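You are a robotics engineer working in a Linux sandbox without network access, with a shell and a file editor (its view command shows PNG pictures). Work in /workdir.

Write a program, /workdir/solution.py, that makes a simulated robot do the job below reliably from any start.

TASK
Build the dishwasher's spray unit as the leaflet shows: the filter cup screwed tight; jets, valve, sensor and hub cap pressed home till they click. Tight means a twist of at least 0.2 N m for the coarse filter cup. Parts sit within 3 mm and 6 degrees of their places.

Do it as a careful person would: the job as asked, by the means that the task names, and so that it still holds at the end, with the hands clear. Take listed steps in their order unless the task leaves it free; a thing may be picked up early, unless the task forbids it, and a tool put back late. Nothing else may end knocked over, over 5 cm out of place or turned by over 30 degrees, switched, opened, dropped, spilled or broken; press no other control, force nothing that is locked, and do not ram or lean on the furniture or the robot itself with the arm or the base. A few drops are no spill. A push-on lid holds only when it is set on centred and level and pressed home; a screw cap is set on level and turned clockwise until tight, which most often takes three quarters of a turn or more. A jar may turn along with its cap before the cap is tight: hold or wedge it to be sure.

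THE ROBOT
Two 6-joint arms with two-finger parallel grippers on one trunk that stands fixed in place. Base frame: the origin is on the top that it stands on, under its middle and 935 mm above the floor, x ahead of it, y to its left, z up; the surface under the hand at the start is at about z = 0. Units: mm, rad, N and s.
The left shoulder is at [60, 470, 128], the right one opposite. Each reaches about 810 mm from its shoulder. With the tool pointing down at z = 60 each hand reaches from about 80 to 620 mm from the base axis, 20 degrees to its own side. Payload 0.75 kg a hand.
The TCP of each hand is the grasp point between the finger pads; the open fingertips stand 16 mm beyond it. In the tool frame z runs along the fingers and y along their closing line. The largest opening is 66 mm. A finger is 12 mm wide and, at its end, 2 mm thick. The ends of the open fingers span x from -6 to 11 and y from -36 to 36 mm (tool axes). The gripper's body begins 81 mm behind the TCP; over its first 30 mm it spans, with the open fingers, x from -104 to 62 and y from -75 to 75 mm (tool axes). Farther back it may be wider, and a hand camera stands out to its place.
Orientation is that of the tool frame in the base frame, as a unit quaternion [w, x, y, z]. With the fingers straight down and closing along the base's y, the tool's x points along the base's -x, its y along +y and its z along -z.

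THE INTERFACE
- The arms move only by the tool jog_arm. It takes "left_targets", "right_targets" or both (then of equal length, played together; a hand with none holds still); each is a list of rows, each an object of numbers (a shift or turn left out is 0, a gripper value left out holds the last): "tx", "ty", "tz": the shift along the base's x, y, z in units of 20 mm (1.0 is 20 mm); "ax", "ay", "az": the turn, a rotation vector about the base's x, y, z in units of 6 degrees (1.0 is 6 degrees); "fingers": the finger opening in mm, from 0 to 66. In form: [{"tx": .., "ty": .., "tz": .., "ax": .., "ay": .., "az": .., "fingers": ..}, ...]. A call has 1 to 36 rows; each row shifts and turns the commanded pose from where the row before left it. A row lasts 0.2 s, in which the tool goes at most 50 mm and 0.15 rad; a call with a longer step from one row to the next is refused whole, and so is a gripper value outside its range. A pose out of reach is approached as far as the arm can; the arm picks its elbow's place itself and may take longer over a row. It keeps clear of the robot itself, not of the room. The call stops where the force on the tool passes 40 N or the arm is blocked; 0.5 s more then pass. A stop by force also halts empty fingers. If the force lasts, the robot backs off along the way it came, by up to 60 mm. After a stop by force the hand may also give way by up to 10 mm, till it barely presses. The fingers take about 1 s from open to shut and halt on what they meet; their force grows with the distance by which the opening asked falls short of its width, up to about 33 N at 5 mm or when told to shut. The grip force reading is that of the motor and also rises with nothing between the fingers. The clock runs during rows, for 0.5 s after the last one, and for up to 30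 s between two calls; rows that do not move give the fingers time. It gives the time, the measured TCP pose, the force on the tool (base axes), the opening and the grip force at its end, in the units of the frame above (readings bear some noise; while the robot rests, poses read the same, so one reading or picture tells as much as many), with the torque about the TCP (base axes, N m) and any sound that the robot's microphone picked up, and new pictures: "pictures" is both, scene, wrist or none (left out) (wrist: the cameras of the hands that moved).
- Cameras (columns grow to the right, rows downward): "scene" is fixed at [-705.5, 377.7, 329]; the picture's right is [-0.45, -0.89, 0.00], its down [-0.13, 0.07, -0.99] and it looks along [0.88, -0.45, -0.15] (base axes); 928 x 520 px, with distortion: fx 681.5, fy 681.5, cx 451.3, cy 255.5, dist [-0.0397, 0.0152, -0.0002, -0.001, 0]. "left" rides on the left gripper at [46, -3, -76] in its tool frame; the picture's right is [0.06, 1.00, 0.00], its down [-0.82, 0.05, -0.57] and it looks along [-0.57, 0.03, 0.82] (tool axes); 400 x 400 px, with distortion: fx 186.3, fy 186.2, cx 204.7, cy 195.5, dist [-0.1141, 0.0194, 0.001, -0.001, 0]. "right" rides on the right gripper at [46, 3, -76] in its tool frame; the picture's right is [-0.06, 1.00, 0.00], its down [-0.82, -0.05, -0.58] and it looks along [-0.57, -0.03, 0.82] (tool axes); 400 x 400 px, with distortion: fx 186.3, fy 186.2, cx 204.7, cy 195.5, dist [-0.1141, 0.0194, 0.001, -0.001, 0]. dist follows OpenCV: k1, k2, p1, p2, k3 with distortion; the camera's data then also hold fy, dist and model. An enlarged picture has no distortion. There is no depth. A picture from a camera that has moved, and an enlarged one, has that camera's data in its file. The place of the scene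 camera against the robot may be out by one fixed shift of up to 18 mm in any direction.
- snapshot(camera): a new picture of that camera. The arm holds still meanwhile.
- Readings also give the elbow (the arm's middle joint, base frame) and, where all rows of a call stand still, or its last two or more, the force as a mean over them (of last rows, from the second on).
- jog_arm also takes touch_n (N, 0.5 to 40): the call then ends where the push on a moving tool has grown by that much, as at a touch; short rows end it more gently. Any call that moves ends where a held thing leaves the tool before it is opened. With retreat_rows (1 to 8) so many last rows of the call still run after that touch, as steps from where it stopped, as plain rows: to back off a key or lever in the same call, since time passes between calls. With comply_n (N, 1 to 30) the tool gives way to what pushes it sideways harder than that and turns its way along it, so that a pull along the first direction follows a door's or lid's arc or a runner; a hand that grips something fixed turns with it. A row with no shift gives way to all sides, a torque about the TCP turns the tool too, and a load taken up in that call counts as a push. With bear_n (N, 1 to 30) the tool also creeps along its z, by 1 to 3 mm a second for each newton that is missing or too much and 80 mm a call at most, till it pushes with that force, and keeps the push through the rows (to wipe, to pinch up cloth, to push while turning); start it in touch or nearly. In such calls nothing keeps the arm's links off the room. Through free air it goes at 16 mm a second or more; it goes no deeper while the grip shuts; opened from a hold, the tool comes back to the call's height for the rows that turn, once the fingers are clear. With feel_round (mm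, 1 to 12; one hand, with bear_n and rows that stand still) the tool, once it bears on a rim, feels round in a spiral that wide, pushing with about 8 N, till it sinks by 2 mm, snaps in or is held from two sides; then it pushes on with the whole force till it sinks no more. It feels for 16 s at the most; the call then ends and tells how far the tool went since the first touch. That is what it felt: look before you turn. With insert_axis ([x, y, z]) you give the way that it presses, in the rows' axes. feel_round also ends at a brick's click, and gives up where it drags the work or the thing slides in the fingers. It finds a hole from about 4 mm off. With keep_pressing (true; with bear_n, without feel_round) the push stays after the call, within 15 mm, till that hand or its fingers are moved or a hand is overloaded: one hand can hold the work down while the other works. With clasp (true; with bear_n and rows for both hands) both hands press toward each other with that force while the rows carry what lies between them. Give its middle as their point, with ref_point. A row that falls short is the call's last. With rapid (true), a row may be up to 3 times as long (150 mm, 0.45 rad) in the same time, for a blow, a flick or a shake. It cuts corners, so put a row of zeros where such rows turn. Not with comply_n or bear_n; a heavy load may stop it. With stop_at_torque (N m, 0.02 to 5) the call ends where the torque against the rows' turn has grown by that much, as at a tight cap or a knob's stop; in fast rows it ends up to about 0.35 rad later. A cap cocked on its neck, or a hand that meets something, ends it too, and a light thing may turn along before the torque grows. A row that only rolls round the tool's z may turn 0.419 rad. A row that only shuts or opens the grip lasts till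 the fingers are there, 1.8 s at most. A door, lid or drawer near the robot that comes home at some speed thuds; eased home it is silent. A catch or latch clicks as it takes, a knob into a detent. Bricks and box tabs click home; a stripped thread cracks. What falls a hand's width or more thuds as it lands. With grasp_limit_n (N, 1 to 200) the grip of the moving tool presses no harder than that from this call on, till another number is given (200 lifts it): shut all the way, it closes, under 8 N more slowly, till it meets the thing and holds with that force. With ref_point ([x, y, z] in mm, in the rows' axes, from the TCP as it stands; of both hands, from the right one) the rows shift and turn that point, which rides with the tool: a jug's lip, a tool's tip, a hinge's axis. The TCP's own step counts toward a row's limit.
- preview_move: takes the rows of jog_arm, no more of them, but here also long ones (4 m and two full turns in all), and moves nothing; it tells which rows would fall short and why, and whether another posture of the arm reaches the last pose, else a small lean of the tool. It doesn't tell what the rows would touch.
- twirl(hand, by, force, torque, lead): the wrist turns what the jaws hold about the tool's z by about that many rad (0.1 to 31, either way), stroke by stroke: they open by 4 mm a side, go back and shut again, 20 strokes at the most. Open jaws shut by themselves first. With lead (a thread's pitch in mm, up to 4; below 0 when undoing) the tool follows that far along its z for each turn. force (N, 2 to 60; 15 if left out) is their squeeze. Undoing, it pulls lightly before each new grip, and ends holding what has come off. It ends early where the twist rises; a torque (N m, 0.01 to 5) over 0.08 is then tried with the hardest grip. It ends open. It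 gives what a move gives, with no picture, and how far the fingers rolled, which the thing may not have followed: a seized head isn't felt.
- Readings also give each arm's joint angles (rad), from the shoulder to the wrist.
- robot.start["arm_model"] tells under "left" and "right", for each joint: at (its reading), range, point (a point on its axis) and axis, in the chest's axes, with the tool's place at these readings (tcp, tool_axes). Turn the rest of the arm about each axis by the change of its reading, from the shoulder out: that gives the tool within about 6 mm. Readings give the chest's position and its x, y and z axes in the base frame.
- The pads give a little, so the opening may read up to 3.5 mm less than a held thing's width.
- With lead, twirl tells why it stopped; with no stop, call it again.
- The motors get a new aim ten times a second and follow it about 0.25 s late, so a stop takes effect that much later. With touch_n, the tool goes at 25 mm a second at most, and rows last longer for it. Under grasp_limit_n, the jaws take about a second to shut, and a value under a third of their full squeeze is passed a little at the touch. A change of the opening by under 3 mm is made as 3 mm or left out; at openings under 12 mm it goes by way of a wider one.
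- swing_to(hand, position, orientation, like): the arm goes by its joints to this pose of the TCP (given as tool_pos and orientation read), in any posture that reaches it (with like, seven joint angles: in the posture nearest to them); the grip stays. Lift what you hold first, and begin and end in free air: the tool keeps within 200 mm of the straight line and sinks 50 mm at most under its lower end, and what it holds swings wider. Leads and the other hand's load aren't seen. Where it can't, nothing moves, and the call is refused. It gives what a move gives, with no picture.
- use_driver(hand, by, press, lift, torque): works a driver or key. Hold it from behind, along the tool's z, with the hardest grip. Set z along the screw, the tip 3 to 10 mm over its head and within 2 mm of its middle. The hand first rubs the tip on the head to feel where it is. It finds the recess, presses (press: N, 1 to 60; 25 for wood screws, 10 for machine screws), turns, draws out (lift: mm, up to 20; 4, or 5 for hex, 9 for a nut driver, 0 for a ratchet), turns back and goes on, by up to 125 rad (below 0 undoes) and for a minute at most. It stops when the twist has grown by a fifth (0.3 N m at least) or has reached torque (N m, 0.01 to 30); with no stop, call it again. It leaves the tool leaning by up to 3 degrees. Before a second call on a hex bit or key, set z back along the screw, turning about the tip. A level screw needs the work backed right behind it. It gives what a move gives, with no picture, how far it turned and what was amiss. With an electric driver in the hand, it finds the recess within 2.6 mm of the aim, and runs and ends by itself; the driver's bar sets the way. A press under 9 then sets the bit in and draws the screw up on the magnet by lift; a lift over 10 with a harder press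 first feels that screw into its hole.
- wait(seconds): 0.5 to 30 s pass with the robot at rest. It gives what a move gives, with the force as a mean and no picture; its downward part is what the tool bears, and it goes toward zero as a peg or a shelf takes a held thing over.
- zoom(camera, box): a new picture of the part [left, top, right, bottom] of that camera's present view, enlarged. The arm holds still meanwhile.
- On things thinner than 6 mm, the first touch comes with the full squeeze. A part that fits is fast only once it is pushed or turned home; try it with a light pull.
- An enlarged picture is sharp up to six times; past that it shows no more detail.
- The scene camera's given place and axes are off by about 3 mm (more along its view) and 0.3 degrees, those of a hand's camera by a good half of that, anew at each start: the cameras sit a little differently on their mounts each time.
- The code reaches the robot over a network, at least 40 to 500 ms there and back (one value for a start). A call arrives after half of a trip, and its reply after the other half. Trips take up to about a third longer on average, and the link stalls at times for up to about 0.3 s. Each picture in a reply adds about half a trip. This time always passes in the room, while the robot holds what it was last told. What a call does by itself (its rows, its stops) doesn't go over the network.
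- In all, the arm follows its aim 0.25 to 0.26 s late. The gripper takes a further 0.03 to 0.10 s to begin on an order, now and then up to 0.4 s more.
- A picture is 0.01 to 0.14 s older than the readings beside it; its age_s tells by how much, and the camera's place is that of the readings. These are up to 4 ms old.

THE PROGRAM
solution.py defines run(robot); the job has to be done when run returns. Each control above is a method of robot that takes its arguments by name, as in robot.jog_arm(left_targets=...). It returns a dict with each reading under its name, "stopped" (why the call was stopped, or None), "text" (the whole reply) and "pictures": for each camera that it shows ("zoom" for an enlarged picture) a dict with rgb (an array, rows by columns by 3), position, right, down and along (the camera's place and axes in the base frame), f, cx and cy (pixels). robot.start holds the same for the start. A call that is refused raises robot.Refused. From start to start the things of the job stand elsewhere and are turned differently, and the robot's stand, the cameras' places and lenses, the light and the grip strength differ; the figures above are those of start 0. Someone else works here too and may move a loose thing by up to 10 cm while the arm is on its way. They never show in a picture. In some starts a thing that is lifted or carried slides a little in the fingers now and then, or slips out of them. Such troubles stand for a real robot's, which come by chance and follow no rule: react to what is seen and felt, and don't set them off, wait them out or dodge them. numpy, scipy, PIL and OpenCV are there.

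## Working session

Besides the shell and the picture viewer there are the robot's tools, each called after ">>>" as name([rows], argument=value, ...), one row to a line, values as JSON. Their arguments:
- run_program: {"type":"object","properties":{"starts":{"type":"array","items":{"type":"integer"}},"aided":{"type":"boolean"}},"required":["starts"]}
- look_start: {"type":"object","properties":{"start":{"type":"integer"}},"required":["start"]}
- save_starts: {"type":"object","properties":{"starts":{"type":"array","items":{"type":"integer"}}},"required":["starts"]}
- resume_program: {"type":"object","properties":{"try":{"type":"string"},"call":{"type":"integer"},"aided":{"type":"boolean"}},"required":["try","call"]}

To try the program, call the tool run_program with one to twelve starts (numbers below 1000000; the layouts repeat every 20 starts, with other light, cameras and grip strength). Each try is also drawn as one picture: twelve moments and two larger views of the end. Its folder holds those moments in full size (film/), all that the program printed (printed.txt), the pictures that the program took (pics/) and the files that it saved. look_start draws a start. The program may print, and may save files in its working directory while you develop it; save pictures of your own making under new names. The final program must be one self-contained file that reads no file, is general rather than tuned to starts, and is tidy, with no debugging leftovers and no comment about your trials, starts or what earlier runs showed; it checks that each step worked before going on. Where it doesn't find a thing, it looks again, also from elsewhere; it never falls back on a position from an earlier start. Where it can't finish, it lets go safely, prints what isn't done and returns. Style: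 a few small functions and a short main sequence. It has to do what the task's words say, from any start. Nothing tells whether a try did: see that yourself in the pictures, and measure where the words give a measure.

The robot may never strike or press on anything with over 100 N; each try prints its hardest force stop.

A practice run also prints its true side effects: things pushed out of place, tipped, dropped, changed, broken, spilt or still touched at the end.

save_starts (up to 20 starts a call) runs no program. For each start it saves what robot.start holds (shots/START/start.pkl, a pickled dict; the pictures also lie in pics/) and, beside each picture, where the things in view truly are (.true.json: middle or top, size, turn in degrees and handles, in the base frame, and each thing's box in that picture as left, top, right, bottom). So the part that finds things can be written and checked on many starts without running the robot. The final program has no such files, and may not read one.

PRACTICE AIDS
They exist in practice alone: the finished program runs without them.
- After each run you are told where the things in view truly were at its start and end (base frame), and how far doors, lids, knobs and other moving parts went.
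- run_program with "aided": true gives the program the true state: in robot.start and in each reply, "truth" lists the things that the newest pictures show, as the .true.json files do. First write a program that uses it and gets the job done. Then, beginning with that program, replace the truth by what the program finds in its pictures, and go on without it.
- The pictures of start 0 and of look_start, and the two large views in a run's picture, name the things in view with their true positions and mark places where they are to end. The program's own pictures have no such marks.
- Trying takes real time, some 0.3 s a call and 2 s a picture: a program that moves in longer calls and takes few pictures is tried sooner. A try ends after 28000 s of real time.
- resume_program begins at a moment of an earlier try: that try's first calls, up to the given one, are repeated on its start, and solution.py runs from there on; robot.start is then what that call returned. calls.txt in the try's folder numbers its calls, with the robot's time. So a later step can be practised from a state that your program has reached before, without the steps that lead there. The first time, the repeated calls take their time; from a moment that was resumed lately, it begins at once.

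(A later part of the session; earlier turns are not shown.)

```bash
cd /workdir && cat src/f_find.py src/g_survey.py
```

```text
# ---------------------------------------------------------------- finding the things

CELL = 2.5
COUNTER = grid(steps(-20, 730, CELL), steps(-720, 560, CELL), [0]).reshape(len(steps(-20, 730, CELL)), -1, 3)


def patch(size):
    return cv2.getStructuringElement(cv2.MORPH_ELLIPSE, (int(size / CELL) | 1,) * 2)


def top_view(views, known, height, tint, floor=0):
    """A map of how much of the tint there is at that height: the median of the views that show each place."""
    layers, places = [], COUNTER + (floor + height) * Z
    bodies = [put(thing.pose, solid.corners()) for thing in known for solid in thing.shape.solids]
    bodies = [corners for corners in bodies if corners[:, 2].max() > floor + 0.5]
    for view in views:
        near = norm(places - view.eye, axis=-1) < 1.8 * view.eye[2]
        pixels = np.full(near.shape + (2,), -1.0)
        pixels[near] = view.pixels(places[near])
        likeness = view.rgb @ tint - 2 * abs(view.rgb @ np.cross(tint, unit(np.ones(3))))
        likeness = np.float32(likeness if tint in (LIGHT, DARK) else np.maximum(likeness, 0))
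        layers.append(np.where(view.sample(pixels, cv2.erode(view.free_of(bodies), None)), view.sample(pixels, likeness), np.inf))
    layers = np.sort(layers, 0)
    shown = np.isfinite(layers).sum(0)
    median = np.take_along_axis(layers, np.maximum(shown[None] - (tint is LIGHT), 0) // 2, 0)[0]
    return np.where(shown, median, np.median(median[shown > 0]))


def spots(bench, views, mark, floor, number, known):
    """The places that look most like the mark, each with its strength."""
    middle, inner, outer, tint = mark
    radii = np.hypot(*np.meshgrid(*[np.arange(-32, 33) * CELL] * 2))
    inside = (radii >= inner) & (radii <= outer)
    around = [radii < inner - 2] * (inner > 0) + [(radii > outer + 1) & (radii < outer + 8)]
    likeness = top_view(views, known, middle[2], tint, floor)
    strength = np.min([cv2.filter2D(likeness, -1, inside / inside.sum() - rest / rest.sum(), borderType=cv2.BORDER_REPLICATE)
                       for rest in around], 0)
    if floor:
        strength *= clearance(COUNTER + floor * Z, [bench.sump]) < 2
    peaks = (strength == cv2.dilate(strength, patch(max(22, outer)))) & (strength > 3)
    peaks[peaks] = cKDTree(bench.clutter).query(COUNTER[peaks] + 25 * Z)[0] > max(8, outer - 30)
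    return sorted(zip(strength[peaks], COUNTER[peaks] + floor * Z), key=lambda spot: -spot[0])[:number]


def resting_poses(shape, place):
    """The ways, unlike in their outline, in which a round part may rest on that place."""
    headings = () if not shape.lies else turns(6) / 2 if shape.disc else turns(20)
    return [shape.resting(place, 0)] + [shape.resting(place, heading, shape.lies) for heading in headings]


def leaning_poses(part):
    """The ways in which a flat part may lean on something, about where it is taken to be."""
    middle = pose(part.shape.height / 2 * Z)
    return [Thing(part.shape, part.pose @ middle @ pose(turn=tilt * way) @ inv(middle), part.floor).rested()
            for way in spins(8)[:, :3, 0] for tilt in (0.3, 0.7)]


def guesses(bench, views, shape, floor=0, slack=5):
    """Where the shape's marks suggest it: for each such place its strength and the poses it may have there."""
    known = FIXTURES if shape is SUMP else bench.things
    if len(shape.marks) == 1:
        return [(strength, [shape.resting(place, 0)] if shape.blot else resting_poses(shape, place))
                for strength, place in spots(bench, views, shape.marks[0], floor, KIT.count(shape) + 2, known)]
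    marks = [(np.multiply(mark[0], (1, 1, 0)), spots(bench, views, mark, floor, 25, known)) for mark in shape.marks]
    pairs = [(min(s, t), [pose(a, (bearing(b - a) - bearing(second - first)) * Z) @ pose(-first)])
             for (first, ones), (second, others) in combinations(marks, 2)
             for s, a in ones for t, b in others if abs(norm(b - a) - norm(second - first)) < slack + 0.03 * norm(b - a)]
    return sorted(pairs, key=lambda pair: -pair[0])[:4 * shape.spins]


def fallen_guesses(bench, views, shape, floor):
    """Those guesses, and where the shape's blot suggests that it has toppled or leans on something."""
    guessed = guesses(bench, views, shape, floor)
    for strength, place in spots(bench, views, shape.blot, 0, 4, bench.things) if shape.blot and not floor else []:
        levels = pose(place) @ spins(20) @ pose(np.multiply(shape.blot[0], (-1, -1, 0)))
        leanings = (frame for level in levels for frame in leaning_poses(Thing(shape, level)))
        guessed.append((strength, resting_poses(shape, place) if shape.lies else list(leanings)))
    return guessed


def sliding(thing, shift, turn, play=1.0):
    """The doubt of a resting thing's pose: it may have slid and turned; the rest is the camera's own play."""
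    if thing.leans:
        return shift, shift, shift, turn, turn, turn
    is_round = thing.shape.spins > 2 and abs(thing.axis[2]) > 0.9
    return shift, shift, 1.5 * play, 0.005 * play, 0.005 * play, 0 if is_round else turn


def best_fit(views, known, shape, poses):
    """The pose, out of these, that is borne out best by three of the views with a good sight of the place."""
    first = Thing(shape, poses[0])
    views = sorted(views, key=lambda view: -unhidden(view, first.points, known).mean() ** 2 / norm(first.middle - view.eye))[:5]

    def refit(view, frame, search):
        return fit(view, Thing(shape, frame), sliding(Thing(shape, frame), search, 0.2, 0.2), search, known)

    reach = 0.3 * (shape.reach if first.leans else shape.width) + 2
    starts = sorted((refit(view, frame, reach) for view in views[:2 + 2 * (len(poses) == 1)] for frame in poses), reverse=True)
    rounds = [sorted(refit(view, start.pose, 4) for view in views)[-3:] for start in starts[:4]]
    return max(Fit(np.mean([found.score for found in fits[fits[0].count == 0:] or fits]), max(fits).pose) for fits in rounds)


def find_parts(bench, views, shapes, floor=0, suggest=guesses):
    """Adds those of the missing parts of these shapes that the views show resting at that height."""
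    for shape in dict.fromkeys(shapes):
        guessed = suggest(bench, views, shape, floor) if bench.lacks(shape) else []
        fits = [(strength, best_fit(views, bench.things, shape, poses))
                for strength, poses in guessed if strength > 0.3 * guessed[0][0]]
        for strength, found in sorted(fits, key=lambda entry: -entry[0] * entry[1].score ** 4 * 0.4 ** bench.mishaps_at(entry[1].pose)):
            part = Thing(shape, found.pose, floor)
            is_new = clearance(part.middle[None], bench.things)[0] > 3
            log('.cand', shape.name, float(strength), found.score, part.middle, is_new)
            if found.score > (0.42 if shape.disc else 0.65 if part.leans else 0.5) and is_new and bench.lacks(shape):
                bench.loose.append(part)


def sight_sump(view, guess):
    sump, found = view.hand.bench.sump, Fit(0, guess)
    for doubt, search in ((10, 10, 10, 0.05, 0.05, 0.1), 25), ((20, 20, 20, 0.1, 0.1, 0.1), 0):
        load = [Thing(part.shape, found.pose @ inv(sump.pose) @ part.pose) for part in sump.family()[1:]] if sump else []
        found = fit(view, Thing(SUMP, found.pose), doubt, search, load)
    return found


def sump_fits(bench, views):
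    return (sight_sump(view, poses[0]) for view in views for _, poses in guesses(bench, [view], SUMP, slack=9))


def find_sump(bench, views):
    """The sump's rough pose, from views that need not agree with each other."""
    fits = [*sump_fits(bench, views), *(sight_sump(view, bench.sump.pose) for view in views if bench.sump)]
    best = max(fits, key=lambda found: found.count * found.score ** 4, default=Fit())
    if best.score < 0.5:
        raise Trouble('the sump is not to be seen')
    return Thing(SUMP, best.pose).rested()


def find_clutter(views, known):
    """Points on the large light things about: a flared wire basket, and boards that lie or lean back."""
    light = top_view(views, known, 10, LIGHT)
    light *= (clearance(COUNTER, known) > 12) / np.median(light)
    filled = cv2.morphologyEx(np.uint8(light > 1.7), cv2.MORPH_CLOSE, patch(40))
    cv2.drawContours(filled, cv2.findContours(filled, cv2.RETR_EXTERNAL, cv2.CHAIN_APPROX_SIMPLE)[0], -1, 1, cv2.FILLED)
    large = filled & cv2.dilate(cv2.erode(filled, patch(140)), patch(200))
    solid = cv2.morphologyEx(np.uint8(light > 1.5), cv2.MORPH_OPEN, patch(25))
    basket = large & (cv2.blur(large * (solid - 0.33), (81, 81)) < 0)
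    slopes = 1.6 * CELL * cv2.distanceTransform(large - basket, cv2.DIST_L2, 3)
    inside = cv2.erode(large, patch(10))
    basket, heights = inside & cv2.dilate(basket, patch(160)), inside * np.maximum(slopes, 30)
    layers = [(z, (heights >= z) | cv2.dilate(basket, patch(0.27 * z)) * (z < 125)) for z in range(25, 270, 16)]
    lines = (np.indices(large.shape) % 4 == 0).sum(0)
    return np.vstack([COUNTER[layer * lines > cv2.erode(layer, None)] + z * Z for z, layer in layers])


# ---------------------------------------------------------------- looking

STATIONS = ((240, 500), (380, 470), (470, 370), (440, 190), (360, 90), (250, 90), (140, 140), (190, 300))


def look_from(hand, tools):
    """The view from the first of these poses that the hand can take, if there is one."""
    space = Space(hand)
    for tool, cost in zip(tools, strain(hand.side, np.array(tools))):
        if cost < 4 and space.leeway(tool, 66) > 20:
            with suppress(NoRoom):
                travel(hand, tool, 66)
                return [hand.look()]
    return []


def overview(bench, heading):
    """Views of the whole counter from above."""
    return [view for hand in bench.hands for x, y in STATIONS
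            for view in look_from(hand, [pose((x, -y * hand.side, z)) @ attitude(heading * hand.side) for z in (220, 190)])]


def orbit(hand, centre):
    """Views of that point with the wrist in many postures."""
    outward, views = unit((centre - shoulder(hand.side)) * (1, 1, 0)), []
    for heading, tilt in ((150, -25), (120, -45), (60, -25), (10, -25), (0, 0), (-60, -5), (-100, -30), (-150, -45)):
        facing = attitude(bearing(outward) + heading * DEG, tilt * DEG) @ pose((28, 0, -158))
        views += look_from(hand, [pose(centre - back * outward) @ facing for back in range(0, 260, 20)])
    return views


def survey(bench, heading):
    """Finds the sump, measures the arms' errors on it, and then finds all else."""
    views = overview(bench, heading)
    bench.first_views = bench.first_views or views
    sump = find_sump(bench, views)
    near_views = [view for hand in bench.hands[::-1] for view in orbit(hand, put(sump, (25, 0, 60)))]
    sightings = [(view, found) for view in views + near_views if (found := sight_sump(view, sump)).is_sure]
    log('sightings', [view.hand.name[0] + '%d' % (found.score * 100) for view, found in sightings])
    if any(sum(view.hand is hand for view, _ in sightings) < 5 for hand in bench.hands):
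        raise Trouble('the sump is not seen well enough')
    bench.sump = Thing(SUMP, calibrate(bench.hands, sightings, sump), is_home=True)
    log('sump', g6(np.eye(4), bench.sump.pose), [hand.errors[:6] / DEG for hand in bench.hands])
    first_views, views = ([view.hand.view(*view.source) for view in some] for some in (bench.first_views, views + near_views))
    bench.site = next((found for found in sump_fits(bench, first_views) if found.is_sure), bench.sump).pose[:3, 3]
    for heading in 0.8, -0.8, None:
        bench.clutter = UNSEEN
        find_parts(bench, views, [ARM])
        bench.clutter = find_clutter(views, bench.things)
        find_parts(bench, views, KIT)
        log('found', len(bench.loose), draw_map(bench, views))
        if heading is None or not any(map(bench.lacks, KIT)):
            break
        views += overview(bench, heading)


def search(bench, heading):
    """Looks how the sump and the spray arm on it stand now, and for the missing parts, on the counter and on the sump."""
    views, arm = overview(bench, heading), bench.fitted(ARM)
    sump = find_sump(bench, views)
    log('sump again', g6(bench.sump.pose, sump))
    if abs(put(sump, SUMP.corners) - put(bench.sump.pose, SUMP.corners)).max() > 6:
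        bench.sump.move_to(sump)
    if arm:
        poses = [arm.pose @ pose(turn=angle * Z) for angle in steps(-1.5, 1.5, 0.1)]
        found = best_fit(views, bench.besides(*arm.family()), ARM, poses)
        log('arm again', found.score, g6(arm.pose, found.pose))
        arm.move_to(pose(arm.at, bearing(found.pose[:, 0]) * Z))
    for floor in 0, DECK + 1:
        find_parts(bench, views, KIT, floor, fallen_guesses)
    log('found', len(bench.loose), draw_map(bench, views))


def measure(view, thing, doubt, reach=0.0, least=0.33):
    """The pose in which the view shows the thing."""
    found = fit(view, thing, doubt, reach, view.hand.bench.besides(thing))
    log('see', thing.shape.name, found.score, found.count, g6(thing.pose, found.pose))
    if found.score < least or found.count < 24:
        raise Trouble('the %s is not where it was' % thing.shape.name)
    return found.pose


def is_reversed(view, part):
    """Looks for the disc on the end that is taken for the top. Tells whether the other end is the likelier top."""
    shape, top = part.shape, put(part.pose, part.shape.height * Z)
    if not shape.disc or unit(view.eye - top) @ part.axis < 0.55:
        return False
    pixels, scale = view.pixels(put(part.pose, circle(0, 0, shape.height, shape.disc))), view.scale(top)
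    shifts = grid(*[steps(-1.5, 1.5, 0.15) * scale] * 2)
    strength = contrast(view, pixels[:, None] + shifts, unit(pixels - pixels.mean(0)), np.zeros((len(pixels), 3)), 0.25 * scale)
    clearness = np.log(np.median(strength, 0).max() / (np.percentile(strength, 30) + 0.3) + 0.1)
    part.sureness = min(part.sureness + (clearness - 1.07) * (1 if part.is_lying else 3), 1.2)
    log('disc', shape.name, float(clearness), float(part.sureness), 'lying' if part.is_lying else 'up', 'facing', unit(view.eye - top) @ part.axis, crop(view, top))
    return part.sureness < 0


def examine(hand, part):
    """Measures a loose part from close by. Returns its pose as this hand sees it."""
    shape, others = part.shape, hand.bench.besides(part)
    view = hand.look(np.vstack([part.points + offset for offset in circle(0, 0, 0, 9)[::9]]))
    found = fit(view, part, sliding(part, 5, 0.15, 0.6), 8, others)
    if found.score < 0.6:
        poses = [part.pose] + (resting_poses(shape, (*part.middle[:2], part.floor)) if shape.lies else [])
        found = best_fit([view], others, shape, poses)
    if found.score < 0.6 and not shape.lies:
        found = clearly_better(found, best_fit([view], others, shape, leaning_poses(part)), 0.2)
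    rested = Thing(shape, Thing(shape, found.pose, part.floor).rested())
    part.pose = moved(rested.pose, Thing(shape, found.pose).middle - rested.middle)
    hand.bench.loose.remove(part)
    part.pose = seen = measure(view, part, sliding(part, 3, 0.1, 0.1), least=0.47)
    hand.bench.loose.append(part)
    if is_reversed(view, part):
        part.reverse()
    part.pose = part.rested()
    return seen


def in_hand(view, part, others):
    """The fit of a held part. It may have slid, but it counts as tipped only where nothing else fits."""
    axes, lever = view.tool[:3, :3], part.at - put(view.tool, PINCH)
    doubt = np.block([[axes, np.cross(axes.T, lever).T], [0 * axes, axes]]) * (1.5, 1, 1.2, 0.01, 0.015, 0.015)

    def tipped(angle, reach=3):
        start = view.tool @ pose(PINCH, angle * Y) @ pose(-PINCH) @ inv(view.tool) @ part.pose
        return fit(view, Thing(part.shape, start), doubt, reach, others)

    found = clearly_better(tipped(0, 0), tipped(0), 0.05)
    return found if found.score > 0.45 else clearly_better(found, max(tipped(0, 7), *map(tipped, steps(-0.3, 0.3, 0.1))), 0.2)


def clearly_better(usual, rival, margin):
    return rival if rival.score > usual.score + margin else usual


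def check_grasp(hand):
    """Measures how the part sits in the fingers. Tells whether its top is at the end that was taken for it."""
    part, view = hand.held, hand.look(hand.held.points)
    found = in_hand(view, part, hand.bench.besides(part))
    log('see', part.shape.name, found.score, found.count)
    if found.score < 0.3:
        raise Trouble('the %s is not as it was in the fingers' % part.shape.name)
    part.pose = found.pose
    log('  in hand', g6(inv(hand.grasp), inv(view.tool) @ part.pose))
    was_wrong = is_reversed(view, part)
    if was_wrong:
        part.reverse()
        hand.picked_at = hand.picked_at @ part.shape.flip
    hand.grasp = inv(part.pose) @ view.tool
    return not was_wrong


def sticks_in(hand, seat):
    """Whether the seat's part is seen in it or, unless it fits loosely, on its mouth."""
    frame = seat.frame(sight_guide(hand, seat.guide, seat.at))
    perch = up(frame, seat.mouth - 2)
    poses = [frame] + [perch, *perch @ spins(8) @ pose(turn=0.5 * Y)] * (seat.fit != 'loose')
    view = hand.look(np.vstack([put(frame, seat.shape.points) for frame in poses]))
    found = max(fit(view, Thing(seat.shape, frame), (1, 1, 2, 0.08, 0.08, 0.02), 2, hand.bench.things) for frame in poses)
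    log('in seat?', seat.shape.name, found.score, found.count, g6(frame, found.pose))
    return found.score > 0.55


def sight_arm(hand, least):
    """The mounted spray arm's pose as this hand sees it. It may have swung on its hub."""
    arm = hand.bench.fitted(ARM)
    seen = measure(hand.look(), arm, (1.5, 1.5, 1, 0.02, 0.02, 0.08), 10, least)
    arm.move_to(pose(arm.at, bearing(seen[:, 0]) * Z))
    return seen


def sight_guide(hand, shape, spot):
    """The pose of a fitted thing as this hand sees it round that spot of it."""
    bench, guide = hand.bench, hand.bench.fitted(shape)
    if shape is ARM:
        try:
            seen = sight_arm(hand, 0.47)
        except Trouble:     # the hand may hide nearly all of it
            seen = measure(hand.look(put(guide.pose, circle(*spot, 35))), guide, (2, 2, 1, 0.002, 0.002, 0.002), 5, 0.42)
    else:
        is_covered = hand.held and hand.held.shape is STRAINER
        sump = measure(hand.look(), bench.sump, (3, 3, 1.5, 0.004, 0.004, 0.003 if is_covered else 0.04), 8)
        seen = sump @ inv(bench.sump.pose) @ guide.pose
        bench.sump.move_to(Thing(SUMP, sump).rested())
    view = hand.look(put(seen, circle(*spot, 35)))
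    close = clearly_better(*(fit(view, Thing(shape, seen), (shift, shift, 0.8, 0.002, 0.002, 0.002), reach, bench.besides(guide))
                             for shift, reach in ((0.8, 0), (2, 5))), 0.05)
    log('close', shape.name, close.score, close.count, g6(seen, close.pose))
    return close.pose if close.score > 0.4 else seen
```

```bash
cd /workdir && cat src/b_shape.py src/e_room.py
```

```text
# ---------------------------------------------------------------- shapes

ANY, LIGHT, DARK = (0, 0, 0), (0.33, 0.33, 0.33), (-0.33, -0.33, -0.33)
RED, BROWN, ORANGE, YELLOW, GREEN, SKY, BLUE = (tuple(np.cos(hue * DEG - turns(3))) for hue in (3, 17, 24, 50, 123, 207, 215))


def cloud(slices, spacing):
    """Points that fill a body which is given by slices (z, x range, y range)."""
    return np.vstack([grid(steps(*row[1:3], spacing), steps(*row[3:], spacing), row[:1])
                      for a, b in zip(slices, slices[1:]) for row in steps(np.hstack(a), np.hstack(b), spacing)])


@dataclass
class Solid:
    """An upright drum (size: its radius) or block (size: its half sides). Its outline is seen by its tint."""
    low: float
    high: float
    size: object
    tint: tuple = None
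    x: float = 0
    y: float = 0
    bevel: float = 0
    bore: float = 0

    def corners(self):
        levels = ((self.low, self.bevel), (self.low + self.bevel, 0), (self.high - self.bevel, 0), (self.high, self.bevel))
        if np.ndim(self.size):
            return np.vstack([grid((-1, 1), (-1, 1), [z]) * (*np.subtract(self.size, less), 1) + (self.x, self.y, 0)
                              for z, less in levels])
        return np.vstack([circle(self.x, self.y, z, self.size - less) for z, less in levels])

    def slices(self):
        half_x, half_y = np.broadcast_to(self.size, 2)
        return [(z, (self.x - half_x, self.x + half_x), (self.y - half_y, self.y + half_y)) for z in (self.low, self.high)]

    def distance(self, points):
        x, y, z = points[..., 0] - self.x, points[..., 1] - self.y, points[..., 2]
        if np.ndim(self.size):
            across = np.maximum(abs(x) - self.size[0], abs(y) - self.size[1])
        else:
            across = np.sqrt(x * x + y * y) - self.size
        along = np.maximum(self.low - z, z - self.high)
        outside = np.maximum(np.maximum(across, along), 0.707 * (across + along + self.bevel))
        return np.maximum(outside, self.bore - np.sqrt(x * x + y * y)) if self.bore else outside


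@dataclass(eq=False)
class Shape:
    """A kind of part. Its frame lies in its foot, with z toward its top."""
    name: str
    solids: list
    rims: list = ()           # (points, tint) of the edges that show on its upper faces
    marks: list = ()          # (middle, inner radius, outer radius, tint) of the patches that give it away from above
    blot: tuple = None        # such a patch for any pose, if the marks show only while it stands upright
    grip: tuple = None        # the point between the pads
    width: float = 0          # how wide it is there
    bite: float = 5           # how far the fingertips go past that point
    squeeze: float = 200      # the most that the grip may press (N)
    spins: int = 16           # how many turns about its axis are told apart that all look alike
    lies: float = None        # the tilt at which it lies on its side
    disc: float = None        # the radius of the disc that tells its top from its foot

    def __post_init__(self):
        self.height = max(solid.high for solid in self.solids)
        self.corners = np.vstack([solid.corners() for solid in self.solids])
        self.points = np.vstack([cloud(solid.slices(), 16) for solid in self.solids])
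        self.flip = pose(self.height * Z, np.pi * X)
        self.reach = norm(self.points - self.height / 2 * Z, axis=1).max()

    def span(self, grasp):
        """How wide it is between the fingers of a tool with this pose in its frame."""
        return self.height if abs(grasp[2, 1]) > 0.5 else self.width

    def gape(self, grasp):
        return min(self.span(grasp) + 11, 66)

    def resting(self, place, heading, tilt=0.0):
        """Its pose when it rests on that place with its top tilted toward the heading."""
        frame = pose(place, heading * Z) @ pose(turn=tilt * Y) @ pose(-self.height / 2 * Z)
        return up(frame, place[2] - put(frame, self.corners)[:, 2].min())


@dataclass(eq=False)
class Thing:
    shape: Shape
    pose: np.ndarray
    floor: float = 0                              # the height of what it rests on while it is loose
    bears: list = field(default_factory=list)     # the things that are fitted to it
    seat: object = None                           # where it is fitted itself
    is_home: bool = False
    was_home: bool = False
    hinge: np.ndarray = None                      # the line through the fingers that pushed it last, about which it may have tipped
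    presses: int = 0                              # how often a hand has come to press it home
    sureness: float = 0                           # how much speaks for the end that is taken for its top

    def move_to(self, frame):
        for thing in self.bears:
            thing.move_to(frame @ inv(self.pose) @ thing.pose)
        self.pose = frame

    def reverse(self):
        """Takes its other end for its top."""
        self.pose, self.sureness = self.pose @ self.shape.flip, -self.sureness

    def rested(self):
        """Its pose, set right for a thing that rests on its floor."""
        if self.leans:
            return up(self.pose, self.floor - put(self.pose, self.shape.corners)[:, 2].min())
        tilt = self.shape.lies if self.is_lying else np.arccos(np.sign(self.axis[2]))
        heading = bearing(self.axis) if self.is_lying else bearing(self.pose[:, 1]) - np.pi / 2
        return self.shape.resting((*self.middle[:2], self.floor), heading, tilt)

    @property
    def is_lying(self):
        return abs(self.axis[2]) < 0.7

    @property
    def leans(self):
        return not self.shape.lies and abs(self.axis[2]) < 0.99

    def family(self):
        return [self] + [member for thing in self.bears for member in thing.family()]

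    @property
    def at(self):
        return self.pose[:3, 3]

    @property
    def axis(self):
        return self.pose[:3, 2]

    @property
    def middle(self):
        return self.at + self.axis * self.shape.height / 2

    @property
    def points(self):
        return put(self.pose, self.shape.points)


def clearance(points, things):
    """Each point's distance from the nearest of the things, up to 70 mm."""
    nearest, flat = np.full(points.shape[:-1], 70.0), points.reshape(-1, 3)
    low, high = flat.min(0), flat.max(0)
    for thing in things:
        if norm(thing.middle - np.clip(thing.middle, low, high)) < thing.shape.reach + 70:
            local = (points - thing.at) @ thing.pose[:3, :3]
            for solid in thing.shape.solids:
                nearest = np.minimum(nearest, solid.distance(local))
    return nearest


def ring(name, height, radius, bore, tint, bevel=0.5, **traits):
    rims = [(circle(0, 0, z, r), ANY) for z, r in ((height, radius - bevel), (height, bore + 1), (height - 1, bore), (1, bore))]
    return Shape(name, [Solid(0, height, radius, ANY if tint is LIGHT else tint, bevel=bevel, bore=bore)], rims,
                 [(height * Z, bore, radius, tint)], width=2 * radius, **traits)


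def peg(name, levels, radius, tint, **traits):
    return Shape(name, [Solid(low, high, radius, tint, bevel=0.9) for low, high in zip(levels, levels[1:])], [],
                 [(1.3 * radius * Z, 0, 1.2 * radius, tint)], width=2 * radius, bite=5.3, lies=90 * DEG, **traits)


DECK, WELL = 44, 82
SENSOR_PORT, VALVE_PORT = (-64, 46), (-64, -36)
INNER_SOCKETS, END_SOCKETS = (-50, 50, -85, 85, -120, 120), (-155, 155)

SUMP = Shape('sump',
             [Solid(0, DECK - 0.1, (111, 76), None, 25), Solid(DECK, 82, 16, ANY, bevel=1.5), Solid(81, 135, 10, ANY, bevel=1),
              Solid(DECK, 52, 13.4, GREEN, *SENSOR_PORT, bore=10.3), Solid(DECK, 52, 13.4, RED, *VALVE_PORT, bore=10.3)],
             [(grid((-85, 135), (-75, 75), [DECK]), LIGHT), (circle(WELL, 0, DECK, 26.6), DARK), (circle(0, 0, 135, 6.8), DARK)],
             [((*SENSOR_PORT, 54), 0, 14, GREEN), ((*VALVE_PORT, 54), 0, 14, RED), ((WELL, 0, DECK), 0, 26, DARK)],
             grip=70 * Z, width=32, spins=1)
SENSOR = peg('sensor', (0, 28), 10, GREEN, grip=18 * Z, disc=5.1)
VALVE = peg('valve', (0, 24), 10, RED, grip=16 * Z, disc=6.8)
WASH_JET = peg('wash jet', (0, 6, 19), 7, BLUE, grip=13 * Z, disc=1.8)
DRIVE_JET = peg('drive jet', (0, 6, 19), 7, ORANGE, grip=13 * Z, disc=3.3)
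TUBE = ring('filter tube', 47, 25.6, 20.4, LIGHT, 0.7, blot=(30 * Z, 0, 30, LIGHT), grip=41 * Z, lies=90 * DEG)
SEAL = ring('hub seal', 8, 16.1, 10.3, BROWN, 0.2, grip=4.5 * Z, bite=3, squeeze=7)
BEARING = ring('bearing ring', 10, 18, 10.4, LIGHT, grip=5.5 * Z, bite=3.5)
THRUST = ring('thrust ring', 8, 15, 10.4, YELLOW, grip=4.5 * Z, bite=3)
CAP = Shape('hub cap', [Solid(0, 14.5, 16, ANY), Solid(0, 17.5, 13)], [(circle(0, 0, 17.5, 13), ANY), (circle(0, 0, 14.5, 16), ANY)],
            [(16 * Z, 0, 16, LIGHT)], grip=8 * Z, width=32, bite=4)
CUP = Shape('filter cup', [Solid(0, 47, 19.5, SKY, bevel=1.5), Solid(47, 51, 29, SKY, bevel=0.7), Solid(51, 70, 21)], [],
            [(38 * Z, 0, 32, SKY)], grip=49 * Z, width=58, lies=78 * DEG)
STRAINER = Shape('strainer', [Solid(0, 0.9, (37, 59), bore=17.1), Solid(0, 0.9, (39, 59), None, WELL, bore=26.9),
                              Solid(0, 0.9, (9, 59), None, 40), Solid(1, 21, (5.9, 19.7), ANY, 35, bevel=1)],
                 [(grid((-37, 121), (-59, 59), [1]), ANY), (circle(0, 0, 1, 17.1), ANY), (circle(WELL, 0, 1, 26.9), ANY)],
                 [(Z, 0, 17, DARK), (WELL * X + Z, 0, 27, DARK)], ((42, 0, 35), 0, 70, LIGHT),
                 grip=(35, 0, 14), width=40, spins=1)
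ARM = Shape('spray arm',
            [Solid(0, 18, 22, bore=10.3), Solid(0, 12.9, (172, 15))]
            + [Solid(13, 18.3, 10.2, ORANGE if x in END_SOCKETS else ANY, x, bore=7.3) for x in INNER_SOCKETS + END_SOCKETS],
            [(circle(0, 0, 18, 10.3), DARK), (circle(0, 0, 18, 21.9), LIGHT)]
            + [(circle(x, 0, 13.2, 5), DARK) for x in INNER_SOCKETS + END_SOCKETS],
            [((x, 0, 17), 0, 11, ORANGE) for x in END_SOCKETS], grip=9 * Z, width=44, spins=2)
TOP_WORKS = Shape('room for the spray arm', [Solid(95, 138, (178, 28)), Solid(95, 147, 25)])

# In the order in which they are best told from all else.
KIT = [ARM, STRAINER, CUP, TUBE, THRUST, BEARING, CAP, SEAL, VALVE, SENSOR] + [DRIVE_JET] * 2 + [WASH_JET] * 6


# ---------------------------------------------------------------- keeping clear of things

HAND_BODY = (((-74, (-19, 19), (-75, 75)), (-98, (-24, 24), (-75, 75))),                                    # rail
             ((-73, (40, 61), (-9, 9)), (-93, (30, 62), (-12, 12)), (-110, (20, 50), (-12, 12))),           # camera
             ((-97, (-104, -100), (-22, 22)), (-118, (-114, -40), (-22, 22)), (-138, (-75, -40), (-22, 22))),  # bracket
             ((-98, (-36, 32), (-40, 40)), (-140, (-38, 32), (-30, 30))))                                   # motor
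ARM_BASE = Shape('arm base', [Solid(0, 100, 108), Solid(0, 190, 86)])     # as far as the robot keeps its hands off it
MAST = Shape('mast', [Solid(0, 62, 48), Solid(0, 160, 35, x=-5), Solid(0, 500, 40, x=-35)])
FIXTURES = [Thing(MAST, pose())] + [Thing(ARM_BASE, pose(shoulder(side) * (1, 1, 0))) for side in SIDES.values()]
UNSEEN = grid(steps(100, 700, 15), steps(-700, 700, 15), [135])     # what is kept clear of until the counter is known


class Bench:
    """The two hands and all that is known to be on the counter."""

    def __init__(self, robot):
        self.readings = dict(robot.start)
        self.hands = [Hand(robot, self, name) for name in SIDES]
        self.sump, self.loose, self.heard = None, [], ''
        self.first_views = []
        self.site = None       # where those views show the sump
        self.errand = None     # the hand that set out last, and where to
        self.setbacks = 0      # how many tries in a row have gone wrong
        self.clutter = UNSEEN
        self.daring = 0        # grows while there is no room: margins shrink, and clutter and loose parts count as so much lower

    @property
    def things(self):
        return FIXTURES + self.loose + (self.sump.family() if self.sump else [])

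    def besides(self, *these):
        return [thing for thing in self.things if thing not in these]

    def fitted(self, shape):
        return next((thing for thing in self.sump.family() if thing.shape is shape), None)

    def mishaps_at(self, frame):
        return sum(norm((mishap - frame)[:2, 3]) < 30 for hand in self.hands for mishap in hand.mishaps)

    def lacks(self, shape):
        return sum(thing.shape is shape for thing in self.things) < KIT.count(shape)


@cache
def hand_points(opening):
    """Points (tool frame) that stand for the hand, and how far each is to keep from things."""
    finger = np.vstack([cloud(FINGER[:2], 7), cloud(FINGER[1:], 14)]) + opening / 2 * Y
    points = np.vstack([finger, finger * (1, -1, 1)] + [cloud(slices, 19) for slices in HAND_BODY])
    return points, np.minimum(0.8 + 0.07 * (16 - points[:, 2]), 10)


def wide(opening):
    """The opening through which a hand looks before it works with this one."""
    return np.clip(opening + 9, 34, 66)


def link_points(side, q):
    """Points along the middle of the upper arm, and of the forearm up to the hand."""
    tool, places, _ = chain(side, q)
    return np.linspace(places[1], places[2], 12), np.vstack([np.linspace(places[2], places[4], 12), put(tool, -165 * Z)])


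def strain(side, tools):
    """How awkward each pose is for the arm; infinite if it is out of reach."""
    q, tilt = joints_for(side, tools), np.arccos(np.clip(-tools[:, 2, 2], -1, 1))
    is_reached = np.all((q > LOWEST + 0.14) & (q < HIGHEST - 0.14), 1) & (q[:, 4] > 0.25) & (tilt < 60 * DEG)
    terms = tilt / 0.8, 0.5 / (q[:, 2] - 0.19), q[:, 3] / 2.5, 0.35 / (q[:, 4] + 0.01), q[:, 5] / 4
    return np.where(is_reached, np.square(terms).sum(0), np.inf)


class Space:
    """The room that a hand has while the other one stands at a given pose, or else at home."""

    def __init__(self, hand, other_tool=None, without=(), extras=()):
        other, other_tool = hand.other, hand.other.home if other_tool is None else other_tool
        forearm = link_points(other.side, joints_for(other.side, other_tool))[1]
        slight = [part for part in hand.bench.loose if part.shape.height < hand.bench.daring]
        self.hand, self.things = hand, [*hand.bench.besides(hand.held, *without, *slight), *extras]
        self.tree = cKDTree(np.vstack([hand.bench.clutter - hand.bench.daring * Z, put(other_tool, hand_points(20)[0])]
                                      + [forearm + 35 * way for way in (X, Y, Z, -X, -Y, -Z)]))

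    def distance(self, points):
        return np.minimum(clearance(points, self.things), self.tree.query(points, distance_upper_bound=76)[0] - 6)

    def gaps(self, tool, opening):
        """How far the points of hand and forearm are from things at this pose, and how far they are to keep."""
        points, margins = hand_points(round(opening))
        points = put(tool, points)
        upper_arm, forearm = link_points(self.hand.side, joints_for(self.hand.side, tool))
        is_too_low = np.any(points[:, 2] < margins - 3 * bool(self.hand.held))
        if is_too_low or cKDTree(np.vstack([upper_arm, forearm[:-5]])).query(points)[0].min() < 45:
            return 0 * margins, margins
        return np.r_[self.distance(points), self.distance(forearm).min() - 32], np.r_[margins, 10]

    def room(self, tool, opening):
        """How many times over the arm has the room that it needs at this pose."""
        return np.divide(*self.gaps(tool, opening)).min()

    def leeway(self, tool, opening):
        """How many mm the arm, with what it holds, has to spare at this pose."""
        hand = self.hand
        load = put(tool @ inv(hand.grasp), hand.held.shape.points) if hand.held else put(tool, [PINCH])
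        return min(np.subtract(*self.gaps(tool, opening)).min(), self.distance(load).min() + 5, load[:, 2].min() + 5)

    def easiest(self, tools, opening, rise):
        """The pose, out of these, that is best reached from this far above, and what it costs."""
        strains = np.maximum(strain(self.hand.side, tools), strain(self.hand.side, pose(rise * Z) @ tools))
        for mishap in self.hand.mishaps:
            strains += 4 * (norm((tools - mishap)[:, :2, 3], axis=1) < 25) * (norm((tools - mishap)[:, :3, :3], axis=(1, 2)) < 0.25)
        best, least = None, np.inf
        for i in np.argsort(strains):
            if strains[i] + 0.2 >= least:
                break
            room = self.room(tools[i], opening)
            if room > 1:
                room = min(room, *(self.room(up(tools[i], height), wide(opening)) for height in (rise, 75)))
            cost = strains[i] + 1.5 * max(0, 2.5 - room) ** 2
            if room > 1 and cost < least:
                best, least = tools[i], cost
        return best, least


def climb(hand, q, level):
    """Joint angles that take the tool up to that level: straight while the arm reaches, then from the shoulder."""
    tool, path = hand.true_pose(q, hand.errors), [q]
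    for rise in np.arange(25, level - tool[2, 3] + 13, 25):
        path.append(path[-1] - (0, 0.045, 0, 0, 0, 0))
        with suppress(Trouble):
            q = hand.joints_at(up(tool, rise))
            path[-1] = q if q[2] > 0.5 and q[4] > 0.2 else path[-1]
    return path


def route(hand, target, opening):
    """Joint angles for the clearest way to the target: up, across (with the arm drawn in, if need be) and down."""
    space, start, end = Space(hand, hand.other.tool), hand.joints, hand.joints_at(target)
    best, least, limit = None, np.inf, -hand.bench.daring / 6

    def leeways(path, width=max(hand.opening, opening)):
        return np.array([space.leeway(hand.true_pose(q, hand.errors), width) for q in path])

    for via in [], [np.r_[q[0], hand.joints_at(hand.home)[1:5], q[5]] for q in (start, end)]:
        for level in (0, 90, 130, 170, 210, 250, 300):
            out, back = climb(hand, start, level), climb(hand, end, level)
            corners = [out[-1], *via, back[-1]]
            across = leeways(np.vstack([steps(a, b, (0.03, 0.03, 0.04, 0.08, 0.08, 0.12)) for a, b in zip(corners, corners[1:])]))
            risk = norm(np.maximum(18 - across, 0))
            if risk < least and across.min() > limit and np.all(np.r_[leeways(out[2:]), leeways(back[1:], opening)] > limit - 4):
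                best, least = out + corners + back[::-1], risk
            if least == 0:
                return best
    if best is None:
        raise NoRoom('no clear way for the %s hand' % hand.name)
    return best


def travel(hand, target, opening=None, alone=True):
    """Takes the hand to the target through free air. If it is to work alone, the other hand goes home first."""
    if alone:
        park(hand.other)
    if not hand.aim_is_known:
        hand.follow(climb(hand, hand.joints, min(hand.tool[2, 3] + 60, 230)))
        hand.renew_aim()
    hand.bench.errand = hand, target
    path = route(hand, target, opening or hand.opening)
    hand.follow(path, opening)
    if norm(gap(hand.tool, target)[:3]) > 8:
        hand.follow(path[-1:])
    if norm(gap(hand.tool, target)[:3]) > 10:
        hand.aim_is_known = False
        raise Trouble('the %s hand did not arrive' % hand.name)


def park(hand):
    if norm(gap(hand.tool, hand.home)[:3]) > 20:
        travel(hand, hand.home, alone=False)
```

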